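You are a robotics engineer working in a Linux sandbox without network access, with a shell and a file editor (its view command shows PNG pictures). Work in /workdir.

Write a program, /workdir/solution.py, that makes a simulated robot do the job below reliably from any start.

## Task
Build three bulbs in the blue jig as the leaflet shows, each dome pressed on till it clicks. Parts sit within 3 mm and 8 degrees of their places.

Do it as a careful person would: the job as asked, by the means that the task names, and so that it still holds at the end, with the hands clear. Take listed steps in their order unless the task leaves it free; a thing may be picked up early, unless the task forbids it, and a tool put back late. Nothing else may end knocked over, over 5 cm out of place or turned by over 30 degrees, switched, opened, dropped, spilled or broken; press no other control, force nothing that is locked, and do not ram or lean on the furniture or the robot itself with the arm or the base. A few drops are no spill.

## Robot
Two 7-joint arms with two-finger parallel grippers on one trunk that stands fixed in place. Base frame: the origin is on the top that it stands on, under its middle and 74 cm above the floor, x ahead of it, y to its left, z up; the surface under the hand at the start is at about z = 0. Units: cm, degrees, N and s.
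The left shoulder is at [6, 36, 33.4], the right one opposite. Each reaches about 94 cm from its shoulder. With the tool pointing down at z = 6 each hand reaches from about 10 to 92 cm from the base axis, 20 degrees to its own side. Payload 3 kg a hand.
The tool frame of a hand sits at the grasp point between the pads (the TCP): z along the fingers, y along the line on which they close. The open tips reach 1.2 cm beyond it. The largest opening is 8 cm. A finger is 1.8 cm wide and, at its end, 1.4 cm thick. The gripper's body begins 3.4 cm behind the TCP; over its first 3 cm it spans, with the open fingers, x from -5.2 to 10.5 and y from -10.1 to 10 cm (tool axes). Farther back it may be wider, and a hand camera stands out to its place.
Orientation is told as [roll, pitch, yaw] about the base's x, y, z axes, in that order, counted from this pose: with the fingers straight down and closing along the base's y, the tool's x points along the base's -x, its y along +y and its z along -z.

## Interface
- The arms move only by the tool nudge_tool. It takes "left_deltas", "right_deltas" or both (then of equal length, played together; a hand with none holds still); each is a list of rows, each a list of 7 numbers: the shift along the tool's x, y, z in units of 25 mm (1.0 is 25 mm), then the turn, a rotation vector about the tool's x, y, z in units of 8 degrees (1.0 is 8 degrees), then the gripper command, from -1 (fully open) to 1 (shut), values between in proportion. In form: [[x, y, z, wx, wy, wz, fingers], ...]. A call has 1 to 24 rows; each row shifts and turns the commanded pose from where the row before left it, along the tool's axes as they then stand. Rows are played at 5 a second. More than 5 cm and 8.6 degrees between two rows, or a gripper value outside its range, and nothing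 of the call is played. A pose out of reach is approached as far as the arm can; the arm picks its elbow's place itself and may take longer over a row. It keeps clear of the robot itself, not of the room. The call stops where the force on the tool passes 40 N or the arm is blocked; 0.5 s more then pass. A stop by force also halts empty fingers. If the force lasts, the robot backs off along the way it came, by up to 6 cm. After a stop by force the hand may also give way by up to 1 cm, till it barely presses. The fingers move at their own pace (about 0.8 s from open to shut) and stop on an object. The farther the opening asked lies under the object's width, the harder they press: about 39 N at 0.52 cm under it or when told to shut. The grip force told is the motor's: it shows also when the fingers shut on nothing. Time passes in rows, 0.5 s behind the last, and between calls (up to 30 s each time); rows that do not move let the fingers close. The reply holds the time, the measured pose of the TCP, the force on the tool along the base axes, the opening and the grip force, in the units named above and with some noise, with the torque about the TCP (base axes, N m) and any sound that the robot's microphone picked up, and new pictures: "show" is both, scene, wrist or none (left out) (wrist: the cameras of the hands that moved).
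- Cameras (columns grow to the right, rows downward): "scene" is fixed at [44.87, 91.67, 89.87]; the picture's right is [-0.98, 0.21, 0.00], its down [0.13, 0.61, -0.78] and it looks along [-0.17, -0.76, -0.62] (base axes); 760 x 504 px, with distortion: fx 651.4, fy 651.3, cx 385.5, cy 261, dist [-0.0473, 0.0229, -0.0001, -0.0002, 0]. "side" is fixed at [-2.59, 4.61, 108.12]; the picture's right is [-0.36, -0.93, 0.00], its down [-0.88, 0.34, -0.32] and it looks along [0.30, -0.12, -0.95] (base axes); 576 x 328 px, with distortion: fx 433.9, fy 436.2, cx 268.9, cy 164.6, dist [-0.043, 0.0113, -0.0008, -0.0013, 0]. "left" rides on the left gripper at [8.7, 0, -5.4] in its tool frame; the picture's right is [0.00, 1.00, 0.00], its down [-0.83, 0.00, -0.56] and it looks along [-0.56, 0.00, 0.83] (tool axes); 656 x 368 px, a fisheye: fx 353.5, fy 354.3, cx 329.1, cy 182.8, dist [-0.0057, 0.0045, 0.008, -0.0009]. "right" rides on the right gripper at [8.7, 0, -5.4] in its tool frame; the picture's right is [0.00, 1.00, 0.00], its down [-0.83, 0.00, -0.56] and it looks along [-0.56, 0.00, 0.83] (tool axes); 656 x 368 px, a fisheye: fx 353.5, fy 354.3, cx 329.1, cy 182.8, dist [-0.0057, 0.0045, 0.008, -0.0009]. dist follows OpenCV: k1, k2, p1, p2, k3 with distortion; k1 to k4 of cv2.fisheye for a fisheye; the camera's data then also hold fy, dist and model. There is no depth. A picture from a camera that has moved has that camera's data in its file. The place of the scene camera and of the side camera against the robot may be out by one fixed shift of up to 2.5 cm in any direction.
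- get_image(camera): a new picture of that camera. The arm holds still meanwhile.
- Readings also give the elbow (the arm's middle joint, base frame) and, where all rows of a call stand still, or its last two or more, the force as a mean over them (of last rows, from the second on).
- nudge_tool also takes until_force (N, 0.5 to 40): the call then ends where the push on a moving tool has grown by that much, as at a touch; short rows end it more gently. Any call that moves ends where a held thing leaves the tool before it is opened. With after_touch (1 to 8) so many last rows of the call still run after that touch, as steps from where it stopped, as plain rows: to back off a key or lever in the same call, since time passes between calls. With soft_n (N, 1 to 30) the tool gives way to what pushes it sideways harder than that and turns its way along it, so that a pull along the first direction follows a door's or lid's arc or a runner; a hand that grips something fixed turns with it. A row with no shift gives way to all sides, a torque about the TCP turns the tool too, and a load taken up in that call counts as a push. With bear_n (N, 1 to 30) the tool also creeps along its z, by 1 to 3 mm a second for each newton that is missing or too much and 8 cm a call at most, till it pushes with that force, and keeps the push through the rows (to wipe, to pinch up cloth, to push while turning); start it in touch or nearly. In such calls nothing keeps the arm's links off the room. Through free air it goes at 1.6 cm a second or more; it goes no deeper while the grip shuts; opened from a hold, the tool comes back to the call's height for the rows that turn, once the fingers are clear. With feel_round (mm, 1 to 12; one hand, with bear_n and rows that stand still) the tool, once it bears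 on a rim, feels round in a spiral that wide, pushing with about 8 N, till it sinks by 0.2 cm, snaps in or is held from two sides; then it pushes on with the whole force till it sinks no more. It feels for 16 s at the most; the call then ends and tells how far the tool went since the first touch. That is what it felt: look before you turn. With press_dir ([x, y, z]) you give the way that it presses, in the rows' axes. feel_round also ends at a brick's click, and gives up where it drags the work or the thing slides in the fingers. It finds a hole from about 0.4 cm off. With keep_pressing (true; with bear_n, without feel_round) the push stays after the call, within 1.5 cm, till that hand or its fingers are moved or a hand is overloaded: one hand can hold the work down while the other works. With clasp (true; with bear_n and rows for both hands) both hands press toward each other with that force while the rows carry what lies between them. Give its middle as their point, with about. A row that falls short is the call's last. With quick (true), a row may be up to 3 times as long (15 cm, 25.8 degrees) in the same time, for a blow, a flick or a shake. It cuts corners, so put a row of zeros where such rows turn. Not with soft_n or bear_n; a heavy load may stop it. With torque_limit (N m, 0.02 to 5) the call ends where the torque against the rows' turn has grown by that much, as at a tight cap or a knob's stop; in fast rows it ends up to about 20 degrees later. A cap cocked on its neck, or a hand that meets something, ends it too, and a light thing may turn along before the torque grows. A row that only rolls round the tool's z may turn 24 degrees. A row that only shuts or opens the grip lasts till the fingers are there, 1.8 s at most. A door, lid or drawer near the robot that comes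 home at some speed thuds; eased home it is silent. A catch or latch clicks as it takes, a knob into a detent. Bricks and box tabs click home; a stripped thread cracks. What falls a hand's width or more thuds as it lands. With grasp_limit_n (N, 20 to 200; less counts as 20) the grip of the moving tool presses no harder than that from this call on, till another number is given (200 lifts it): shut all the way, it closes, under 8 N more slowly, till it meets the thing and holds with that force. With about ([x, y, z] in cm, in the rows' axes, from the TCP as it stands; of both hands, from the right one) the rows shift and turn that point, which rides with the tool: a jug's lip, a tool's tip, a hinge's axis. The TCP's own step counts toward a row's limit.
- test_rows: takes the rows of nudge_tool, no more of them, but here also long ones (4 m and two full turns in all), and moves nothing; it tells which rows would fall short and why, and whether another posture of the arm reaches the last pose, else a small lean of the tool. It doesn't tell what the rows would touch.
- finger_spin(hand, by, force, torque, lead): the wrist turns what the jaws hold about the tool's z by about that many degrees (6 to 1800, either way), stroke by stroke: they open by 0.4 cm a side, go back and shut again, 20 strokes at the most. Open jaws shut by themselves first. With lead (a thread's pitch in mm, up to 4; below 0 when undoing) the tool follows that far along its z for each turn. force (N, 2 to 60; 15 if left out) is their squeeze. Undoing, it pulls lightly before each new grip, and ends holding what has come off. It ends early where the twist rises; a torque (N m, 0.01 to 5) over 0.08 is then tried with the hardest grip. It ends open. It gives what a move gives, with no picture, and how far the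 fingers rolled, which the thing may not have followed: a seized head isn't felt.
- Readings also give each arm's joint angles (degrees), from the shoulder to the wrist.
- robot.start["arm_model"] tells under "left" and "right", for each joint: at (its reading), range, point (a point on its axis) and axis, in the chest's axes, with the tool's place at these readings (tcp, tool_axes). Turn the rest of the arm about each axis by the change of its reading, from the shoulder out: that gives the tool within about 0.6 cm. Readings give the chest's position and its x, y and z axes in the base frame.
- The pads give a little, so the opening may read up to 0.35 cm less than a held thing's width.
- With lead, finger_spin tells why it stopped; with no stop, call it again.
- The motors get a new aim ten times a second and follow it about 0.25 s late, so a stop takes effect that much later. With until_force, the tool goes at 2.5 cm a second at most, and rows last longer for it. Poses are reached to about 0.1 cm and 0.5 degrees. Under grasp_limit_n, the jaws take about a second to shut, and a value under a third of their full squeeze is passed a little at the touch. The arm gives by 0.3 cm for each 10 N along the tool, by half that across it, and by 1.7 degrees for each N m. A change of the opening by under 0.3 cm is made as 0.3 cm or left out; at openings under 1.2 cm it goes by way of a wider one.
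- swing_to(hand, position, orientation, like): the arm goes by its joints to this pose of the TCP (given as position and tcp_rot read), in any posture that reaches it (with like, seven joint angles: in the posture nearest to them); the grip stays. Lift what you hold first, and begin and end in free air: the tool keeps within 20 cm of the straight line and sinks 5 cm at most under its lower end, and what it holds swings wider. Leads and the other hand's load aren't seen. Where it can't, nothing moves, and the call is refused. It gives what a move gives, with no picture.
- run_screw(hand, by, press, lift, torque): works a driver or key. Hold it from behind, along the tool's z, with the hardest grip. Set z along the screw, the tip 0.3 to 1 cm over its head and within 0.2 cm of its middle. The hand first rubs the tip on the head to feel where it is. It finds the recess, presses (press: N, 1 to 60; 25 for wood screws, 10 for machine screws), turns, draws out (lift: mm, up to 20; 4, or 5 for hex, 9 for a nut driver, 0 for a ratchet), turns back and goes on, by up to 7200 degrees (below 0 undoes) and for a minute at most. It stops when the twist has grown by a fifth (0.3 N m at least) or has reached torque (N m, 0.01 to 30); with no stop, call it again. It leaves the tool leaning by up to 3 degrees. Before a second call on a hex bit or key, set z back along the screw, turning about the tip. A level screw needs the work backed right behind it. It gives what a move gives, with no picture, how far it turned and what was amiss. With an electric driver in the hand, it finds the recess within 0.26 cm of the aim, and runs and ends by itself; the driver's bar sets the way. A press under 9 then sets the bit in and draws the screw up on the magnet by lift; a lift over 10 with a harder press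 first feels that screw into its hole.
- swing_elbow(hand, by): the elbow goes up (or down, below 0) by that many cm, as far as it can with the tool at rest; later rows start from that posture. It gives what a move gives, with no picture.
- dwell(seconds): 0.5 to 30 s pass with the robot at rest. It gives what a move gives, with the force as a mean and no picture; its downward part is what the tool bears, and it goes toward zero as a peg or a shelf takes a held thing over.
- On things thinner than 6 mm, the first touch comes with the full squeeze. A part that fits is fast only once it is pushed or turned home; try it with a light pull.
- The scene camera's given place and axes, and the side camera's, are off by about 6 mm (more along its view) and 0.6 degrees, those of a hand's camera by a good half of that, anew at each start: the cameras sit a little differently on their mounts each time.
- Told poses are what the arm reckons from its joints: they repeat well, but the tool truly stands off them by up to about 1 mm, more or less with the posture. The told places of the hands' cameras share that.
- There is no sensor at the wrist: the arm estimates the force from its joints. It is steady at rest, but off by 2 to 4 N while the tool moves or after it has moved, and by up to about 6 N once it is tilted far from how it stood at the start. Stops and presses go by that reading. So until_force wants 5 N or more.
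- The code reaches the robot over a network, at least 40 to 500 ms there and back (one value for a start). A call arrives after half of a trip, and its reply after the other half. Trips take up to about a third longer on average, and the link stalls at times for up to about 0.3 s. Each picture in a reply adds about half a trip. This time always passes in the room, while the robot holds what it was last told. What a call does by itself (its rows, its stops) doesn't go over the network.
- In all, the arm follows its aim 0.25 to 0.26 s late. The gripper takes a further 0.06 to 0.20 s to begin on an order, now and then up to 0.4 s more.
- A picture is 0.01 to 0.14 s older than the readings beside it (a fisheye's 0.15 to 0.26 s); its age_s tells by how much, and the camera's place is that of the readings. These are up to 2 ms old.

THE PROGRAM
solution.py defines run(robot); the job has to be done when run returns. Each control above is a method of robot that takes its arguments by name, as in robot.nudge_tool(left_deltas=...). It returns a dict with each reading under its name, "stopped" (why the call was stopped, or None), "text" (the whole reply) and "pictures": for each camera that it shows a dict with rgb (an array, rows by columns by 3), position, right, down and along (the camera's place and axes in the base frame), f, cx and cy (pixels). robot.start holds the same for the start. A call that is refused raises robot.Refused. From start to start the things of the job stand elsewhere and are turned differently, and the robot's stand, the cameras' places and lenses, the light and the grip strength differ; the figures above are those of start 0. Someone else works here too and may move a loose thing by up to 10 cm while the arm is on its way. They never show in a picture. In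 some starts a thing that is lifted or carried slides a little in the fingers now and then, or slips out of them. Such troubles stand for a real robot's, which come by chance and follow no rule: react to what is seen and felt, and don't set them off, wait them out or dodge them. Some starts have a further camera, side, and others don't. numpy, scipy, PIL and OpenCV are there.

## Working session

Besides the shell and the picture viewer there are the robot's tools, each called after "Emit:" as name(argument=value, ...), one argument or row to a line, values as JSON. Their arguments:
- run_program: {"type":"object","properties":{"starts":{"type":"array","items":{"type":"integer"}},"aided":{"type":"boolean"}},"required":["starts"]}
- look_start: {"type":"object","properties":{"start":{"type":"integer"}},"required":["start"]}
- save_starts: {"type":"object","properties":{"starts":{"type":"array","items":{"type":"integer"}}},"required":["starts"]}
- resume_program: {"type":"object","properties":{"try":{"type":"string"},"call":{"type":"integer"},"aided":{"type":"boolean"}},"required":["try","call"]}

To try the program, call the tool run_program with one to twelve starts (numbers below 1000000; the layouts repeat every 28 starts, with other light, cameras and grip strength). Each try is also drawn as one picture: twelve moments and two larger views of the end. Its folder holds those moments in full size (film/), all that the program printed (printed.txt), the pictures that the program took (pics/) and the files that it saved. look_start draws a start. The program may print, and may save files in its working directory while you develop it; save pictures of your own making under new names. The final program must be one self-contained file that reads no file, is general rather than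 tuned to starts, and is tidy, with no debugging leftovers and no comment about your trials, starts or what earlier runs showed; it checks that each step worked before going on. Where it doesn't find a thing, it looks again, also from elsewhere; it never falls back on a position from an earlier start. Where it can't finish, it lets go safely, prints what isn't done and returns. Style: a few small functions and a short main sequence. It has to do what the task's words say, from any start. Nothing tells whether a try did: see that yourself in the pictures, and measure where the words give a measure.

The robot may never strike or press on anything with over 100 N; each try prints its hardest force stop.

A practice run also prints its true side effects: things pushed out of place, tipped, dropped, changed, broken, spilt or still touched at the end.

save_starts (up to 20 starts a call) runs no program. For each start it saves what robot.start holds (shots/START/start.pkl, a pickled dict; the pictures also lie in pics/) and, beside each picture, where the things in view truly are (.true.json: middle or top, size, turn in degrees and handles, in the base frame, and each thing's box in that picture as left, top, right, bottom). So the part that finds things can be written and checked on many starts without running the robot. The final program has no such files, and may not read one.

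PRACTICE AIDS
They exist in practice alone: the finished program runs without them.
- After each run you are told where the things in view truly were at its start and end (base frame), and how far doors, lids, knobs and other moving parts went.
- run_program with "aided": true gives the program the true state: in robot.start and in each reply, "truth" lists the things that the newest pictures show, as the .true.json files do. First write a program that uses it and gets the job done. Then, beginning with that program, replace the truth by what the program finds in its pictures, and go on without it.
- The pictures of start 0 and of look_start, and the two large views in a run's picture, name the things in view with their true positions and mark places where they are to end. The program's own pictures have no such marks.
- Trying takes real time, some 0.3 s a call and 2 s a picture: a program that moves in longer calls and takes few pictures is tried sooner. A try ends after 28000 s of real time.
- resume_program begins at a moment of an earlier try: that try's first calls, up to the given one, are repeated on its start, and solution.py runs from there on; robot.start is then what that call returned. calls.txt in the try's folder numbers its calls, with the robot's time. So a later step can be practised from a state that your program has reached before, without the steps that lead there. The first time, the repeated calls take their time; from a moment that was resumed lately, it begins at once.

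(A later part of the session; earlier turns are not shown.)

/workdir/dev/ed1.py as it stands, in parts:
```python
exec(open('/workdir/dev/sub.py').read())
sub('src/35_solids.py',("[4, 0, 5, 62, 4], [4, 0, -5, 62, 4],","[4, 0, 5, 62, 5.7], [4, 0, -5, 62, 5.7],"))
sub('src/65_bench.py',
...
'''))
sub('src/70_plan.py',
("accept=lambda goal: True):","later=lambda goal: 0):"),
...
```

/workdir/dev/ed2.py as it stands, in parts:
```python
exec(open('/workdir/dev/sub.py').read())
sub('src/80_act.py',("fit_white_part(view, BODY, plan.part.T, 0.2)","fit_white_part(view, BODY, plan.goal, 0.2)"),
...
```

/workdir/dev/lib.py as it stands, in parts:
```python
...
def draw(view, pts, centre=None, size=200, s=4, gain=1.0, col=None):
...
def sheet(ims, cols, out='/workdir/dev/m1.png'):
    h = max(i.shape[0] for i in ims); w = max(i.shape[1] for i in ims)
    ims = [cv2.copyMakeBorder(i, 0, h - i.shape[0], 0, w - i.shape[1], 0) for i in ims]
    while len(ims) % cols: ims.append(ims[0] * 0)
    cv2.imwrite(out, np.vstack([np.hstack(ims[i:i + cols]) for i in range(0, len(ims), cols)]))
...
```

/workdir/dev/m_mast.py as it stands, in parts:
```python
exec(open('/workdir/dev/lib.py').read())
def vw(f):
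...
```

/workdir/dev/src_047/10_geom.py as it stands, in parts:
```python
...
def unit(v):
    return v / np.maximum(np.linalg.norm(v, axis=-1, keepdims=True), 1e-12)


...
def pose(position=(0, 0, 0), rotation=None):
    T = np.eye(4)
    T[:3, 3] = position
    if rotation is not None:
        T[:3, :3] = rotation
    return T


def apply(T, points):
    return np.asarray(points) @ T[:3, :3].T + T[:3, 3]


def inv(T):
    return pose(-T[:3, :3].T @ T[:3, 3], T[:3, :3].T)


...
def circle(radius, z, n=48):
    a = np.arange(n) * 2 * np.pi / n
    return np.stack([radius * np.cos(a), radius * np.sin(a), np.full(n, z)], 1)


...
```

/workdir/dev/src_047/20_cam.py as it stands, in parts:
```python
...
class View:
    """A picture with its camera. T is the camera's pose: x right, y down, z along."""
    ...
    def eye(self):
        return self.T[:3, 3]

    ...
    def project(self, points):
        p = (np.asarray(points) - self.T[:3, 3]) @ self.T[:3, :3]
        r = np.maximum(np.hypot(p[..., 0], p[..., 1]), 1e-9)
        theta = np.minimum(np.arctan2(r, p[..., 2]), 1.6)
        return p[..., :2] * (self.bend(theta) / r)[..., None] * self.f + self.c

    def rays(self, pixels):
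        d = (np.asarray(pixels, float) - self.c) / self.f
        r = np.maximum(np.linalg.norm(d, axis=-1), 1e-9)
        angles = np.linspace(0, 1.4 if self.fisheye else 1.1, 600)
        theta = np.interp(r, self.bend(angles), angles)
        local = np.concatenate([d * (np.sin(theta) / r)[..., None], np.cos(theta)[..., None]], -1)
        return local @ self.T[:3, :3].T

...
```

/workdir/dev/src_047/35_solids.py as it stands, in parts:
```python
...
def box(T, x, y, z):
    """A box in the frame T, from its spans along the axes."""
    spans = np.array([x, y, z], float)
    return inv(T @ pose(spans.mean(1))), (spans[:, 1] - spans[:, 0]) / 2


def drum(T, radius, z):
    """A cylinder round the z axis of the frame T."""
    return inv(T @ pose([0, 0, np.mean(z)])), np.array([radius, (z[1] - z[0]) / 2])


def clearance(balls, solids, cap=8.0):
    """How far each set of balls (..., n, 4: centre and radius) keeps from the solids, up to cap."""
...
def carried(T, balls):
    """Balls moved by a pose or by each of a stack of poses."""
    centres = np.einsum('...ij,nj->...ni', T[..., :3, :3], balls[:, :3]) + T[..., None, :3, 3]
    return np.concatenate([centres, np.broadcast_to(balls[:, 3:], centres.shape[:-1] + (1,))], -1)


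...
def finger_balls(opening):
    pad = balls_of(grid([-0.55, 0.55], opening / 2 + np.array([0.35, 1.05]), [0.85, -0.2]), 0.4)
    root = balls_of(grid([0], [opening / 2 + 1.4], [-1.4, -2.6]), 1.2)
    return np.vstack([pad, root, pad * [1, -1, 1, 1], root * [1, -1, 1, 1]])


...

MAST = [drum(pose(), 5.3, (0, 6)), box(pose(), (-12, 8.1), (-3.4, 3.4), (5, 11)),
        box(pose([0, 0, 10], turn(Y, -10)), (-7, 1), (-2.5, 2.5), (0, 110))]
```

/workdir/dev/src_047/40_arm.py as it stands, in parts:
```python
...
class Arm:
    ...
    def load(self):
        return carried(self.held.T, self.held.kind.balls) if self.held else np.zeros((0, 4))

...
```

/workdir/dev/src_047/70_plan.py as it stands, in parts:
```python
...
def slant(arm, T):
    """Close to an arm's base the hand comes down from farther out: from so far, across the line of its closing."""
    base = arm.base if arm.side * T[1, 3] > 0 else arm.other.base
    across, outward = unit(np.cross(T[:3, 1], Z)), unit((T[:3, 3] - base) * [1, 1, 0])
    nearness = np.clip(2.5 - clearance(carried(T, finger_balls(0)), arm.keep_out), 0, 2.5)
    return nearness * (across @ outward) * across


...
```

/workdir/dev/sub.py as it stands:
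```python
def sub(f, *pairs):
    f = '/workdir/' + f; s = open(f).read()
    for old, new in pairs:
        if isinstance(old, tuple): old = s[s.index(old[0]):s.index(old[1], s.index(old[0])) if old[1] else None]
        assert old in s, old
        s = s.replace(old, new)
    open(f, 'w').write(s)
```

```bash
cd /workdir && cat > dev/m469.py <<'EOF'
exec(open('/workdir/dev/lib.py').read())
def vw(f):
    j=json.load(open(f'/workdir/runs/{f}.json')); j['rgb']=cv2.imread(f'/workdir/runs/{f}.png')[:,:,::-1]
    return View(j)
def ray(n,c,s,px):
    v=vw(f'047_start469/pics/{n}_right'); size=int(700/s); o=np.round(v.project(np.array(c,float))-size/2)
    return v.eye, v.rays(o+(int(size*s)-1-np.array(px))/s)
def tri(rs):
    A=sum(np.eye(3)-np.outer(d,d) for e,d in rs); b=sum((np.eye(3)-np.outer(d,d))@e for e,d in rs); p=np.linalg.solve(A,b)
    return p,[round(np.linalg.norm(np.cross(p-e,d)),2) for e,d in rs]
print(tri([ray('364',[4,0,5],2.4,(340,132)),ray('379',[4,0,5],2.4,(240,150)),ray('012',[0,0,5],5,(303,130))]))
print(tri([ray('364',[4,0,5],2.4,(390,494)),ray('379',[4,0,5],2.4,(475,445)),ray('012',[0,0,5],5,(415,245))]))
def edges(solid):
    Ti,h=solid; T=inv(Ti)
    if len(h)==2: return np.vstack([apply(T,circle(h[0],z,60)) for z in (-h[1],h[1])])
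    P=[]
    for a in range(3):
        b,c=[i for i in range(3) if i!=a]
        for sb in (-1,1):
            for sc in (-1,1):
                q=np.zeros((30,3)); q[:,a]=np.linspace(-h[a],h[a],30); q[:,b]=sb*h[b]; q[:,c]=sc*h[c]; P.append(q)
    return apply(T,np.vstack(P))
EOF
python3 dev/m469.py
```

```text
(array([6.52, 3.53, 8.37]), [np.float64(0.26), np.float64(0.1), np.float64(0.35)])
(array([ 7.03, -2.26,  9.91]), [np.float64(0.18), np.float64(0.05), np.float64(0.14)])
```

```bash
cd /workdir && cat >> dev/m469.py <<'EOF'
M=[drum(pose(),5,(0,5)),box(pose(),(-12,7.3),(-2.85,2.85),(8.6,10.1))]
ims=[]
for n,s in (('047_start471/pics/163_right',1.5),('047_start471/pics/155_left',2),('041_start344/pics/302_right',2),('041_start346/pics/171_left',3),('042_start368/pics/116_left',3),('047_start468/pics/293_left',4),('047_start469/pics/379_right',2),('043_start379/pics/573_right',4),('041_start363/pics/234_left',3)):
    v=vw(n); ims.append(draw(v,[edges(s) for s in M],centre=np.array([4,0,6.]),size=int(480/s),s=s,gain=1.5))
sheet(ims,3)
EOF
python3 dev/m469.py
```

```text
(array([6.52, 3.53, 8.37]), [np.float64(0.26), np.float64(0.1), np.float64(0.35)])
(array([ 7.03, -2.26,  9.91]), [np.float64(0.18), np.float64(0.05), np.float64(0.14)])
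```

View /workdir/dev/m1.png

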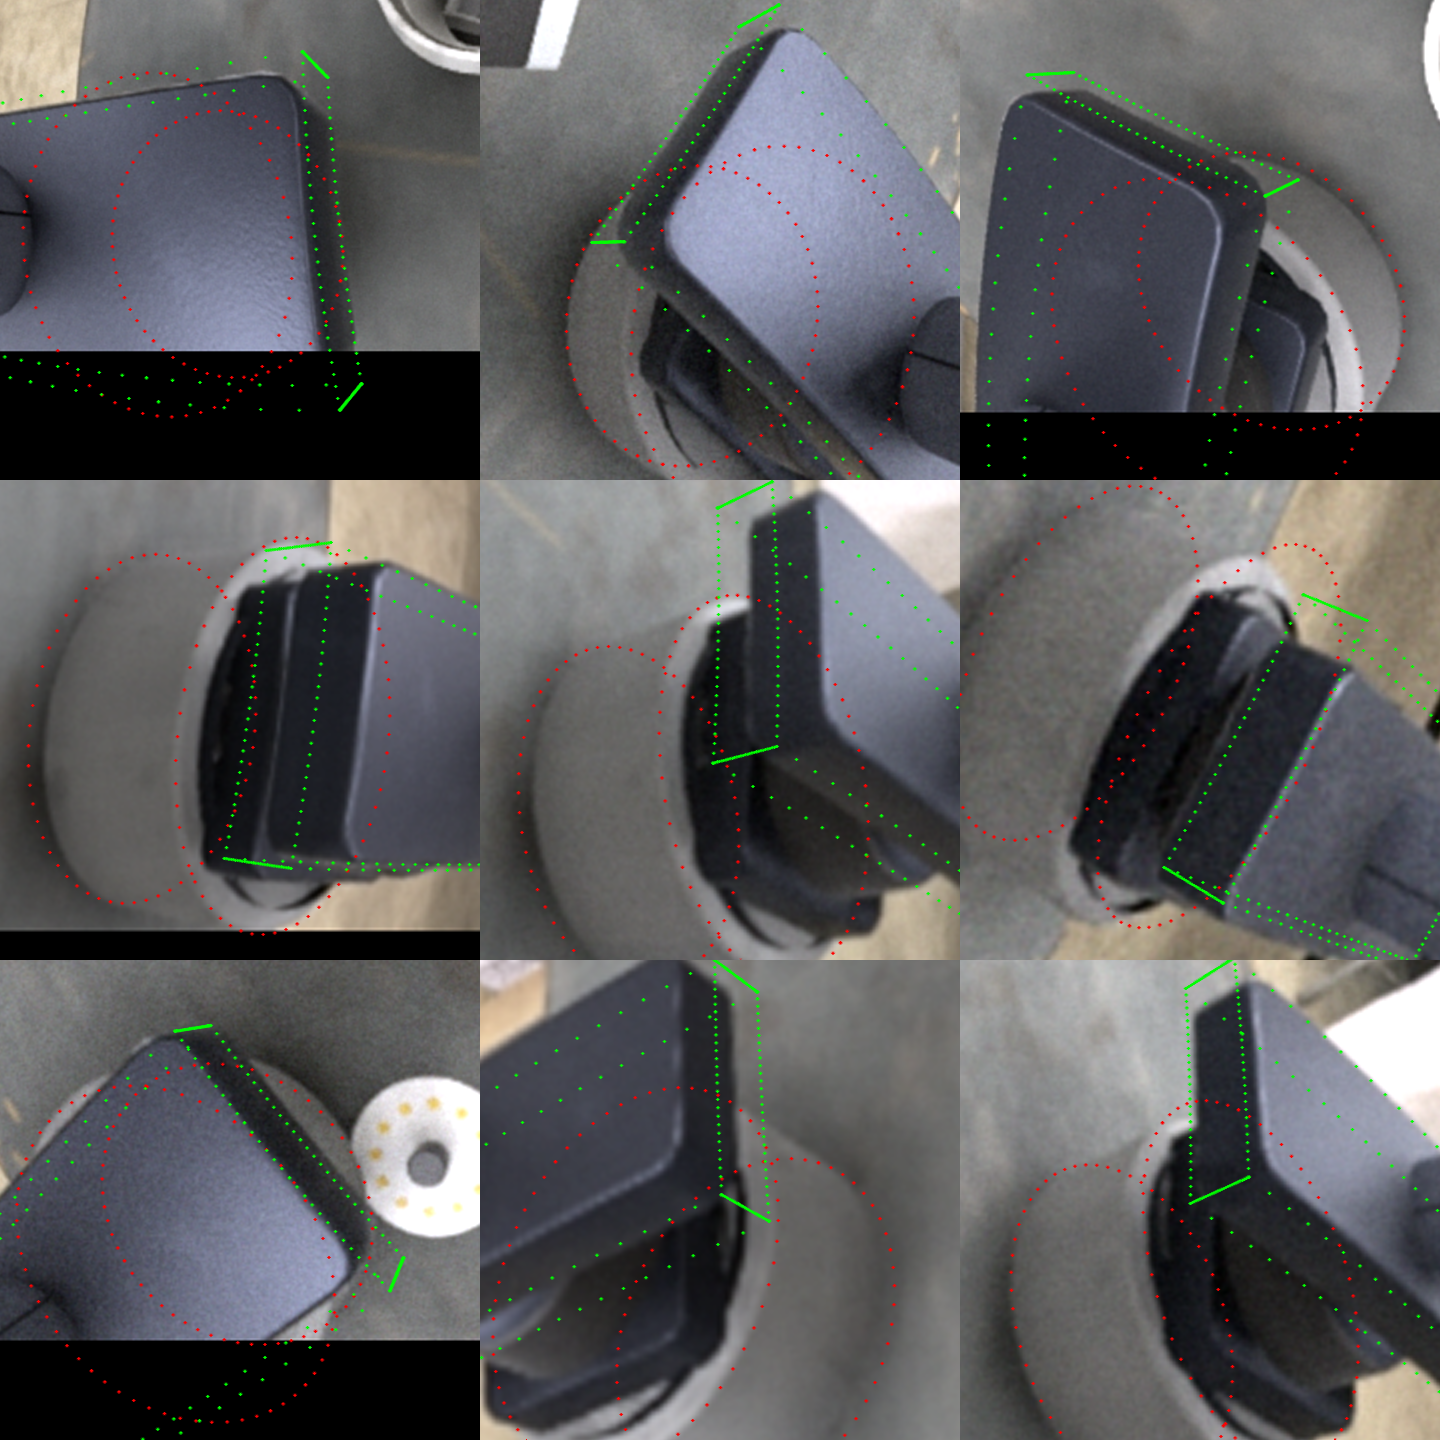

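```bash
cd /workdir && sed -i 's/^M=.*/M=[drum(pose(),4.7,(0,5.5)),box(pose(),(-12,7.0),(-2.7,2.7),(9.3,10.8)),box(pose(),(-3.6,3.6),(-3.1,3.1),(5.5,7.3))]/' dev/m469.py && python3 dev/m469.py && cat src/40_arm.py
```

```text
(array([6.52, 3.53, 8.37]), [np.float64(0.26), np.float64(0.1), np.float64(0.35)])
(array([ 7.03, -2.26,  9.91]), [np.float64(0.18), np.float64(0.05), np.float64(0.14)])
# ---------------------------------------------------------------- moving an arm

LOOSE_HEIGHT = 7.4      # no loose part stands higher
TRAVEL_MARGIN = 1.5
PARKED = np.array([-80, -10, 0, 105, 0, 65, 0.0])       # folded away, high and to the arm's own side


class Stuck(Exception):
    """A step can't be done as it was planned."""


class Impasse(Exception):
    """The job can't go on."""


class Refusal(Stuck):
    """The robot has refused a call, and nothing has moved."""


def hide_fingers(view, tool, opening):
    for section in ([(-0.25, 1.4), (1.6, 1.4), (-0.25, -1.0), (1.9, -0.5)],
                    [(0, -0.5), (1.8, -0.3), (2.9, -2.0), (2.9, -3.4), (0.6, -3.4)]):
        corners = np.array([(x, opening / 2 + y, z) for y, z in section for x in (-1.15, 1.15)])
        for side in (1, -1):
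            view.hide(apply(tool, corners * [1, side, 1]))


class Arm:
    def __init__(self, robot, reading, name):
        self.robot, self.reading, self.name = robot, reading, name
        self.chain = Chain(reading['arm_model'][name], self.told('chest position'))
        self.base = self.chain.shoulder * [1, 1, 0]
        self.side = np.sign(self.base[1])
        self.keep_out = [drum(pose(self.base * [1, side, 1] - back * X), 10.45, (-5, height))   # for the hands
                         for side in (1, -1) for back, height in ((0, 18), (2.5, 14))]
        self.camera = inv(self.tool) @ View(reading['pictures'][name]).told
        self.mount = np.eye(4)              # how the camera really sits against its told place
        self.calibrated = False
        self.sent, self.opening = self.tool, 8.0        # what was last commanded
        self.held = None                    # the part between the fingers, its pose in the tool's frame
        self.other = None
        self.sounds = []
        self.trail = []                     # postures that the arm has come by
        self.failed = []                    # postures that it didn't get to
        self.refused = []                   # pairs of postures between which it wouldn't swing
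        self.chance = np.random.default_rng(0)

    def told(self, key):
        return np.array(self.reading[key], float)

    @property
    def tool(self):
        angles = self.told(self.name + '_tcp_rot')
        return pose(self.told(self.name + '_position'), Rotation.from_euler('xyz', angles, True).as_matrix() @ DOWN)

    @property
    def joints(self):
        return self.told(self.name + '_joint angles')

    @property
    def width(self):
        return float(self.reading[self.name + '_width'])

    @property
    def holds(self):
        return self.held is not None and self.width > 0.5

    def heard(self, sound):
        return any(sound in heard for heard in self.sounds)

    def call(self, control, **arguments):
        try:
            reply = getattr(self.robot, control)(**arguments)
        except self.robot.Refused as refusal:
            raise Refusal(f'{control} was refused: {refusal}') from None
        self.reading.update(reply)
        self.sounds += [str(reply['heard'])] if reply.get('heard') else []
        return reply

    def nudge(self, steps, **options):
        grip = float(np.clip(1 - self.opening / 4, -1, 1))
        rows = [[float(v) for v in np.r_[step[:3] / 2.5, step[3:] / 8]] + [grip] for step in steps]
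        return self.call('nudge_tool', **{self.name + '_deltas': rows}, **options)

    def move(self, T, stride=1.5, within=0.25, **options):
        """Goes to T in a straight line. With until_force, it tells whether it has touched something."""
        distance, angle = gap(self.sent, T)
        n = int(np.clip(np.ceil(max(distance / stride, angle / 5)), 1, 24))
        way = [between(self.sent, T, i / n) for i in range(n + 1)]
        steps = [inv(a) @ b for a, b in zip(way, way[1:])]
        reply = self.nudge([np.r_[step[:3, 3], rotvec(step[:3, :3])] for step in steps], **options)
        touched = bool(reply['stopped']) and 'until_force' in options
        short = reply['stopped'] or any('out of reach' in key for key in reply) or gap(self.tool, T)[0] > 1.2
        self.sent = self.tool if short else T
        if self.held and not self.holds:
            raise Stuck(f'the {self.held.kind.name} has slipped out of the fingers')
        if not touched and (reply['stopped'] or gap(self.sent, T)[0] > within):
            raise Stuck(f"the {self.name} hand didn't get to its place")
        return touched

    def grip(self, opening, force=25):
        self.opening = opening
        if self.nudge([np.zeros(6)], grasp_limit_n=force)['stopped']:
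            self.sent = self.tool

    def look(self):
        self.call('dwell', seconds=0.5)
        view = View(self.call('get_image', camera=self.name)['pictures'][self.name])
        view.T = view.told @ self.mount
        return view

    def hide_robot(self, view):
        hide_fingers(view, self.tool, self.width)
        view.hide_balls(np.vstack([self.chain.balls(self.joints)[0, :15], self.other.balls(self.other.joints)]))
        for base in (self.base, self.other.base):
            view.hide(base + np.vstack([circle(7, 0), circle(5.5, 14), grid([-14, -2], [-9.5, 9.5], [0, 2])]))
        view.hide(np.vstack([circle(5, 0), circle(5, 5)]))
        view.hide(grid([-12, 7.6], [-3, 3], [8, 11]))

    @property
    def load(self):
        return carried(self.held.T, self.held.kind.balls) if self.held else np.zeros((0, 4))

    def balls(self, q):
        hand = carried(self.chain.tool(q)[0], PALM[PALM[:, 3] > 1])
        return np.vstack([self.chain.balls(q)[0], hand, balls_of(self.chain.tool(q)[:, :3, 3], 5)])

    def leeway(self, q, hand, solids, other):
        """The room that each posture has to spare against the robot, and with its links against the solids."""
        links = self.chain.balls(q)
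        fore = np.concatenate([links[:, LINK_BALLS[:, 0] >= 4], carried(self.chain.tool(q), hand)], 1)
        bulky = fore[:, fore[0, :, 3] > 1]
        return np.min([clearance(links[:, 7:], solids) - 2, lowest(links[:, 7:]) - 1, clearance(fore, self.keep_out),
                       apart(bulky, links[:, LINK_BALLS[:, 0] <= 1]) - 3,
                       apart(np.concatenate([links[:, 5:13], bulky], 1), self.other.balls(other)[None]) - 4.5], 0)

    def posture(self, poses, hand, solids, least=0):
        """The easiest posture at the first of the poses from which the tool can pass through all, and its cost."""
        q = self.chain.postures(poses[-1], 6)
        cost = np.abs(q[:, [2, 4]]).sum(1) / 150 + np.abs(q - self.joints).max(1) / 200
        for failed in self.failed:
            cost += 6 * (np.abs(q - failed)[:, :6].max(1) < 30)
        order = np.argsort(cost + np.maximum(14 - self.chain.slack(q), 0) / 4)
        for batch in filter(len, (order[:6], order[6:60:2])):
            at, slack, leeway = q[batch], 99.0, 99.0
            for T in poses[::-1]:
                at, there = self.chain.follow(at, T)
                slack = np.minimum(slack, self.chain.slack(at) * there)
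                leeway = np.minimum(leeway, self.leeway(at, hand, solids, PARKED))
            total = cost[batch] + np.maximum(14 - slack, 0) / 4 + np.maximum(2 - leeway, 0)
            total[(slack < 2.5) | (leeway < least)] = np.inf
            if np.isfinite(total.min()):
                return at[total.argmin()], total.min()
        return None, np.inf

    def room(self, q, solids, ends, extra):
        """The room to spare in each posture on the way.

        Away from the ends, the hand keeps above all loose parts and up to extra farther from all things.
        With a load, it keeps pointing downward."""
        tools, hand = self.chain.tool(q), hand_balls(self.width)
        balls = carried(tools, np.vstack([hand, self.load]))
        away = cdist(tools[:, :2, 3], ends[:, :2]).min(1) - 7
        gaps = np.minimum(clearance(balls, solids), lowest(balls) - LOOSE_HEIGHT * (away > 0))
        downward = 20 * (-tools[:, 2, 2] - (0.25 if self.held else -2))
        return np.min([gaps - TRAVEL_MARGIN - np.clip(away / 6, 0, extra), downward,
                       self.leeway(q, hand, solids, self.other.joints) + 0.7], 0)

    def can_swing(self, a, b, *setting):
        """Whether the tool keeps near enough to the straight line from a to b, and the way is clear.

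        The way may be as tight as its ends; from a very tight end, it has to lead straight into the free."""
        if any(np.abs(np.r_[a, b] - pair).max() < 10 for pair in self.refused):
            return False
        q = np.linspace(a, b, int(np.abs(b - a).max() / 1.5) + 3)
        way = self.chain.tool(q)[:, :3, 3]
        chord = np.linspace(way[0], way[-1], 30)
        if cdist(way, chord).min(1).max() > 16 or way[:, 2].min() < min(way[0, 2], way[-1, 2]) - 3.5:
            return False
        room = self.room(q, *setting)
        gained = np.minimum(np.maximum.accumulate(room), np.maximum.accumulate(room[::-1])[::-1])
        return (room + 0.1 > np.maximum(min(room[0], room[-1], 0), np.minimum(gained, -0.8))).all()

    def waypoints(self, ends):
        """Postures by way of which the arm might get from the one end to the other."""
        tools = self.chain.tool(ends)
        raised = [self.chain.follow(ends, pose(shift) @ tools, lever, 6)[0] for shift, lever in (
            (4 * Z, 25), (9 * Z, 25), (9 * Z, 2), (17 * Z, 10), (30 * Z, 5), ([10, 0, 10], 10), ([-10, 0, 10], 10),
            ([8, 20 * self.side, 14], 5), ([5, -20 * self.side, 14], 5))]
        hubs = [[q1, -25, 0, 125, 0, 80, q7] for q1 in range(-90, 91, 45) for q7 in (-100, 20)]
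        middles = ends.mean(0) + grid([0], [-25, 0], [0], [-25, -50], [0], [0, 30], [0])
        return self.chain.limited(np.vstack([*raised, hubs, middles, *self.trail[-10:]]))

    def short_way(self, ends, setting):
        """The shortest chain of clear swings by the waypoints, or None."""
        nodes = self.waypoints(ends)
        nodes = np.vstack([ends, nodes[self.room(nodes, *setting) > -0.1]])
        places = self.chain.tool(nodes)[:, :3, 3]
        cost, clear = 1 + cdist(nodes, nodes, 'chebyshev') / 90 + cdist(places, places) / 25, set()
        for _ in range(300):
            before = dijkstra(cost, indices=1, return_predecessors=True)[1]
            path = [0]
            while path[-1] not in (1, -9999):
                path.append(before[path[-1]])
            if path[-1] != 1:
                break
            for i, j in set(zip(path, path[1:])) - clear:
                if not self.can_swing(nodes[i], nodes[j], *setting):
                    cost[i, j] = cost[j, i] = 0
                    break
                clear.add((i, j))
            else:
                return list(nodes[path[1:]])
        return None

    def grow(self, tree, target, setting):
        """Carries the nearest of the tree's ways on toward the target while it is clear. Whether it gets there."""
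        way = tree[cdist([way[-1] for way in tree], [target]).argmin()]
        q = np.linspace(way[-1], target, int(np.abs(target - way[-1]).max() / 1.5) + 3)
        room = np.minimum(self.room(q, *setting), 0)
        steps = np.cumprod(room + 0.03 > np.maximum.accumulate(room)).sum()
        if steps > 2:
            tree.append(way + list(q[steps - 1:0:-12][::-1]))
        return steps == len(q)

    def winding_way(self, ends, setting):
        """A chain of clear swings, or None: from each end, ways grow at random till two of them meet."""
        trees = [[[end]] for end in ends]
        for i in range(400):
            near, far = trees[i % 2], trees[1 - i % 2]
            target = near[self.chance.integers(len(near))][-1] + self.chance.normal(0, 40, 7)
            self.grow(near, self.chain.limited(target), setting)
            if self.grow(far, near[-1][-1], setting):
                return self.straightened(trees[0][-1] + trees[1][-1][::-1], setting)
        return None

    def straightened(self, way, setting):
        for i in range(len(way) - 1, 0, -1):
            if self.can_swing(way[0], way[i], *setting):
                rest = self.straightened(way[i:], setting) if way[i + 1:] else []
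                return None if rest is None else [way[i]] + rest
        return None

    def route(self, goal, solids):
        """Postures that lead to the goal by clear swings."""
        ends = np.array([self.joints, goal])
        for extra in (3, 0):
            setting = solids, self.chain.tool(ends)[:, :3, 3], extra
            way = self.short_way(ends, setting) or min(
                filter(None, (self.winding_way(ends, setting) for _ in range(3))), key=len, default=None)
            if way:
                return way
        self.failed.append(goal)
        raise Stuck('there is no clear way')

    def swing(self, q, T, depth=0):
        """A swing that is refused is made in two halves, as the robot won't turn its wrist over at once with a load."""
        angles = Rotation.from_matrix(T[:3, :3] @ DOWN).as_euler('xyz', True)
        start = self.joints
        try:
            reply = self.call('swing_to', hand=self.name, position=T[:3, 3].tolist(), orientation=angles.tolist(),
                              like=q.tolist())
        except Refusal:
            middle = (q + start) / 2
            if depth > 4 or np.abs(q - middle).max() < 6:
                raise
            self.swing(middle, self.chain.tool(middle)[0], depth + 1)
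            return self.swing(q, T, depth + 1)
        self.trail.append(start)
        arrived = not reply['stopped'] and gap(self.tool, T)[0] < 0.5
        self.sent = T if arrived else self.tool
        if not arrived or self.held and not self.holds:
            raise Stuck(f"the {self.name} arm was stopped on its way")

    def travel(self, q, solids, T=None):
        """Swings to the posture q, which has the tool at T.

        Where a swing is refused or ends in another posture than planned, it finds a new way from there."""
        for _ in range(8):
            *way, _ = self.route(q, solids)
            try:
                for posture in way:
                    self.swing(posture, self.chain.tool(posture)[0])
                    if np.abs(self.joints - posture).max() > 7:
                        break
                else:
                    posture = q
                    return self.swing(q, self.chain.tool(q)[0] if T is None else T)
            except Refusal:
                if np.abs(self.joints - q).max() < 15:
                    break
            self.refused.append(np.r_[self.joints, posture])
        self.failed.append(q)
        raise Stuck(f'the {self.name} arm finds no way')

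    @property
    def parked(self):
        return bool(np.abs(self.joints - PARKED).max() < 10)

    def park(self, solids):
        if not self.parked:
            self.travel(PARKED, solids)

    def viewpoint(self, point, distance, solids, dislike):
        """The handiest posture and tool pose from which the camera looks at the point, and their cost."""
        outward = yaw_of(point - self.base)
        level_lean = np.degrees(np.arcsin(-self.camera[0, 2]))
        options = []
        for swivel, tilt, bearing in grid(range(-150, 181, 30), [0, 12, 24, 34], range(0, 360, 60)):
            if tilt or not bearing:
                R = turn(turn(Z, outward + swivel + bearing) @ Y, tilt) @ pointing(outward + swivel, level_lean)
                options.append((dislike(swivel, tilt, R), pose(point - R @ apply(self.camera, distance * Z), R)))
        best, hand = (8.0, None, None), hand_balls(self.width)
        for extra, T in sorted(options, key=lambda option: option[0]):
            if extra > best[0] - 0.7:
                break
            if clearance(carried(T, hand), solids + [level(LOOSE_HEIGHT)]) > TRAVEL_MARGIN + 0.3:
                q, cost = self.posture([T], hand, solids)
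                if cost + extra < best[0] and self.sees(q, T, point):
                    best = cost + extra, q, T
        return best

    def sees(self, q, T, point):
        """Whether no part of the robot stands in the line of sight."""
        sight = balls_of(np.linspace(apply(T, self.camera[:3, 3]), point, 12)[1:], 1.0)[None]
        others = np.vstack([self.chain.balls(q)[0, :13], self.other.balls(PARKED)])
        bases = [drum(pose(arm.base), 6.5, (0, 15)) for arm in (self, self.other)]
        return min(apart(sight, others[None])[0], clearance(sight, bases + MAST)[0]) > 0
```

View /workdir/dev/m1.png

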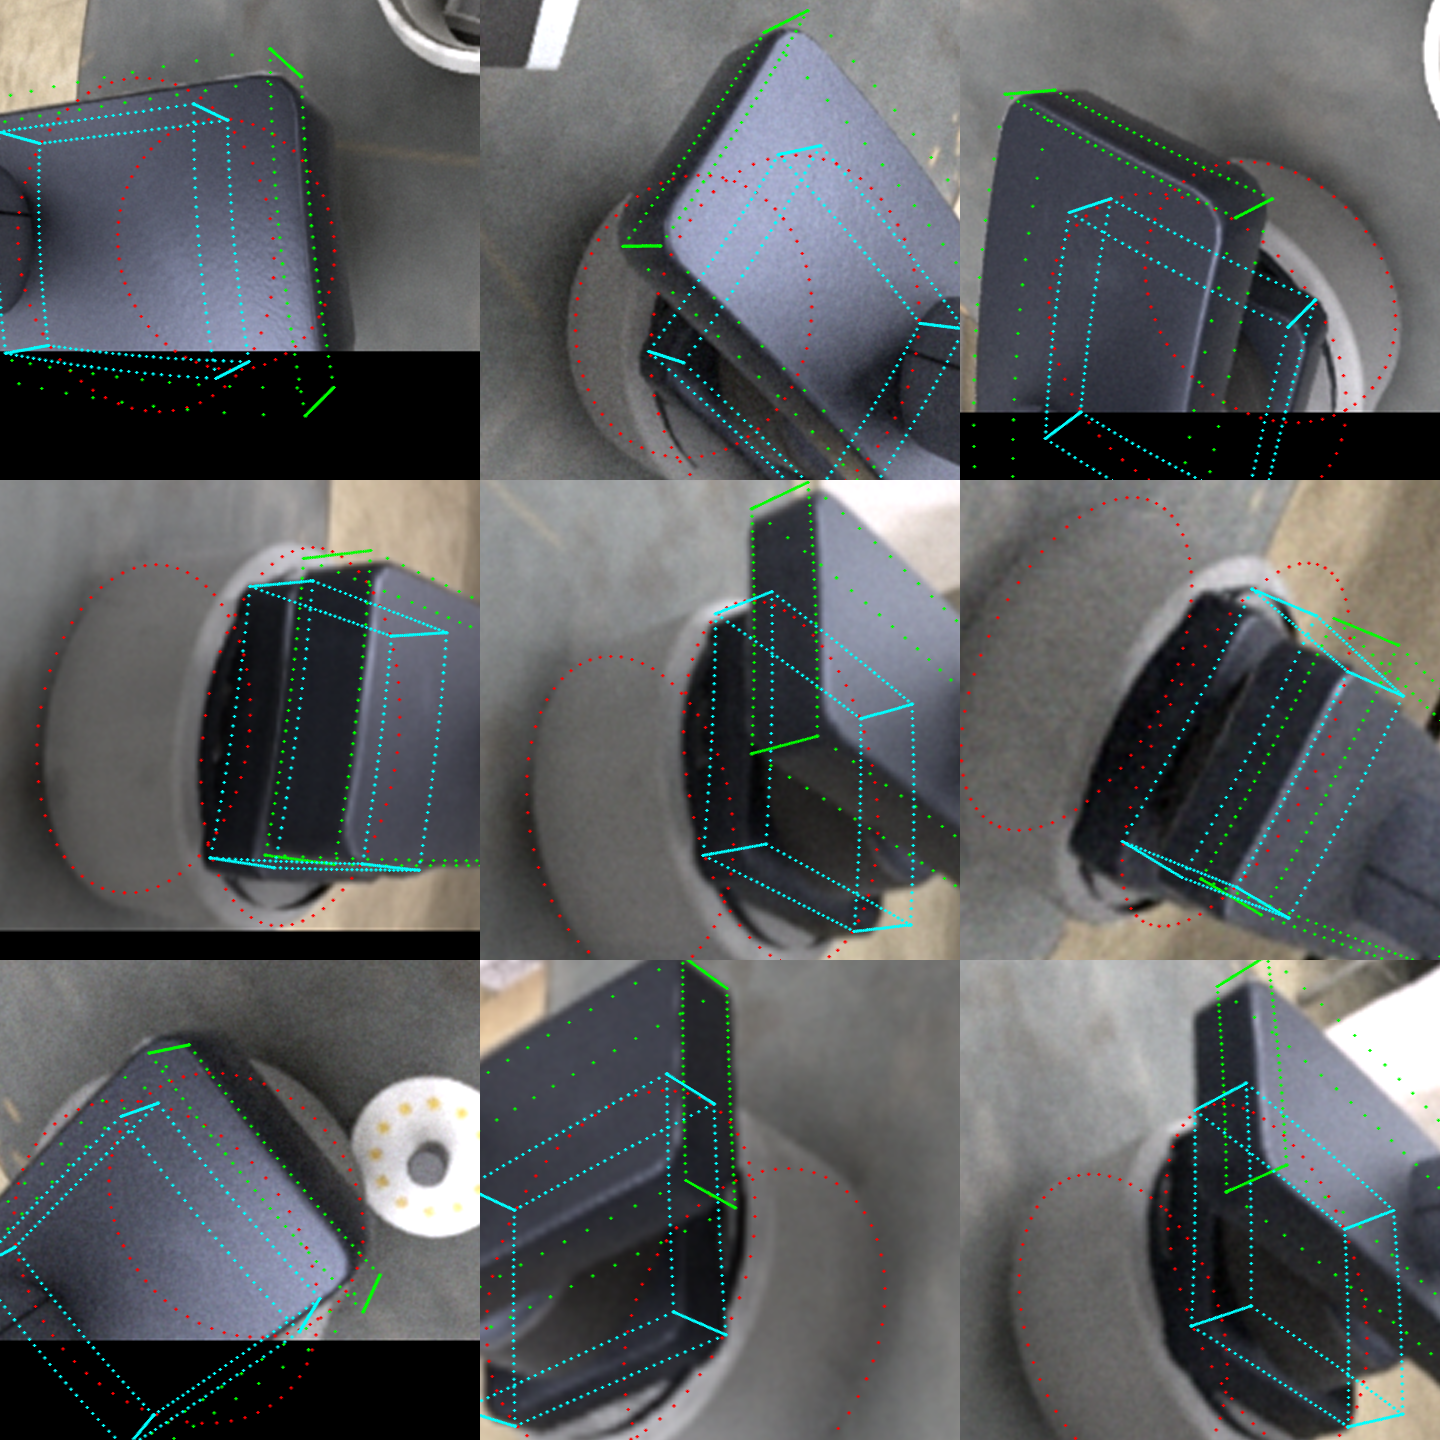

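```bash
cd /workdir && pkill -f t_mast; cat > dev/ed.py <<'EOF'
exec(open('/workdir/dev/sub.py').read())
sub('src/35_solids.py',("MAST = [drum(pose(), 5.3, (0, 6)), box(pose(), (-12, 8.1), (-3.4, 3.4), (5, 11)),","MAST = [drum(pose(), 5.1, (0, 9)), box(pose(), (-12, 7.7), (-3.2, 3.2), (8.6, 11)),"))
sub('src/70_plan.py',('''    """Close to an arm's base the hand comes down from farther out: from so far, across the line of its closing."""
    base = arm.base if arm.side * T[1, 3] > 0 else arm.other.base
    across, outward = unit(np.cross(T[:3, 1], Z)), unit((T[:3, 3] - base) * [1, 1, 0])
    nearness = np.clip(2.5 - clearance(carried(T, finger_balls(0)), arm.keep_out), 0, 2.5)
    return nearness * (across @ outward) * across
''','''    """Near an arm's base or the mast the hand comes down from farther out: so far, across the line of its closing."""
    base, place = arm.base if arm.side * T[1, 3] > 0 else arm.other.base, T[:3, 3] * [1, 1, 0]
    from_base = np.clip(2.5 - clearance(carried(T, finger_balls(0)), arm.keep_out), 0, 2.5) * unit(place - base)
    from_mast = np.clip(21 - 2 * np.linalg.norm(place), 0, 6) * unit(place)
    across = unit(np.cross(T[:3, 1], Z))
    return across @ (from_base + from_mast) * across
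'''))
EOF
python3 dev/ed.py && sed -i 's/for r in (5.1+kind.width.*/for r in {PLATE:(7.3,8.3,9.3),DOME:(7.7,8.7,9.7),BODY:(7.6,8.6,9.6),DRIVER:(5.8,7,8,9)}[kind]:/' dev/t_mast.py && (timeout 560 python3 dev/t_mast.py plate 0 -25 -45 -70 > dev/o1.txt 2>&1 &) ; timeout 560 python3 dev/t_mast.py body 0 -25 -45 -70; cat dev/o1.txt
```

```text
body 0.0 r7.6 R40 | r8.6 R25 | r9.6 R18
body -25.0 r7.6 R40 | r8.6 R32 | r9.6 R18
body -45.0 r7.6 R32 | r8.6 R18 | r9.6 R18
body -70.0 r7.6 R18 | r8.6 R18 | r9.6 R0
plate 0.0 r7.3 G45 | r8.3 G40 | r9.3 T50
```

```bash
cd /workdir && grep -n "ROOMY, TIGHT, GRAZING =" src/*.py; timeout 560 python3 dev/t_mast.py driver 0 -25 -45 -70; cat dev/o1.txt
```

```text
src/65_bench.py:6:ROOMY, TIGHT, GRAZING = 0.35, 0.05, -0.4        # gaps between a hand at work and the outlines of the things round it
driver 0.0 r5.8 T45 | r7.0 R32 | r8.0 R32 | r9.0 R32
driver -25.0 r5.8 G45 | r7.0 R40 | r8.0 R32 | r9.0 R32
driver -45.0 r5.8 T40 | r7.0 R40 | r8.0 R40 | r9.0 R32
driver -70.0 r5.8 FAIL | r7.0 R60 | r8.0 R45 | r9.0 R18
plate 0.0 r7.3 G45 | r8.3 G40 | r9.3 T50
plate -25.0 r7.3 G45 | r8.3 G40 | r9.3 T40
plate -45.0 r7.3 R50 | r8.3 R32 | r9.3 R18
plate -70.0 r7.3 T45 | r8.3 R40 | r9.3 R18
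```

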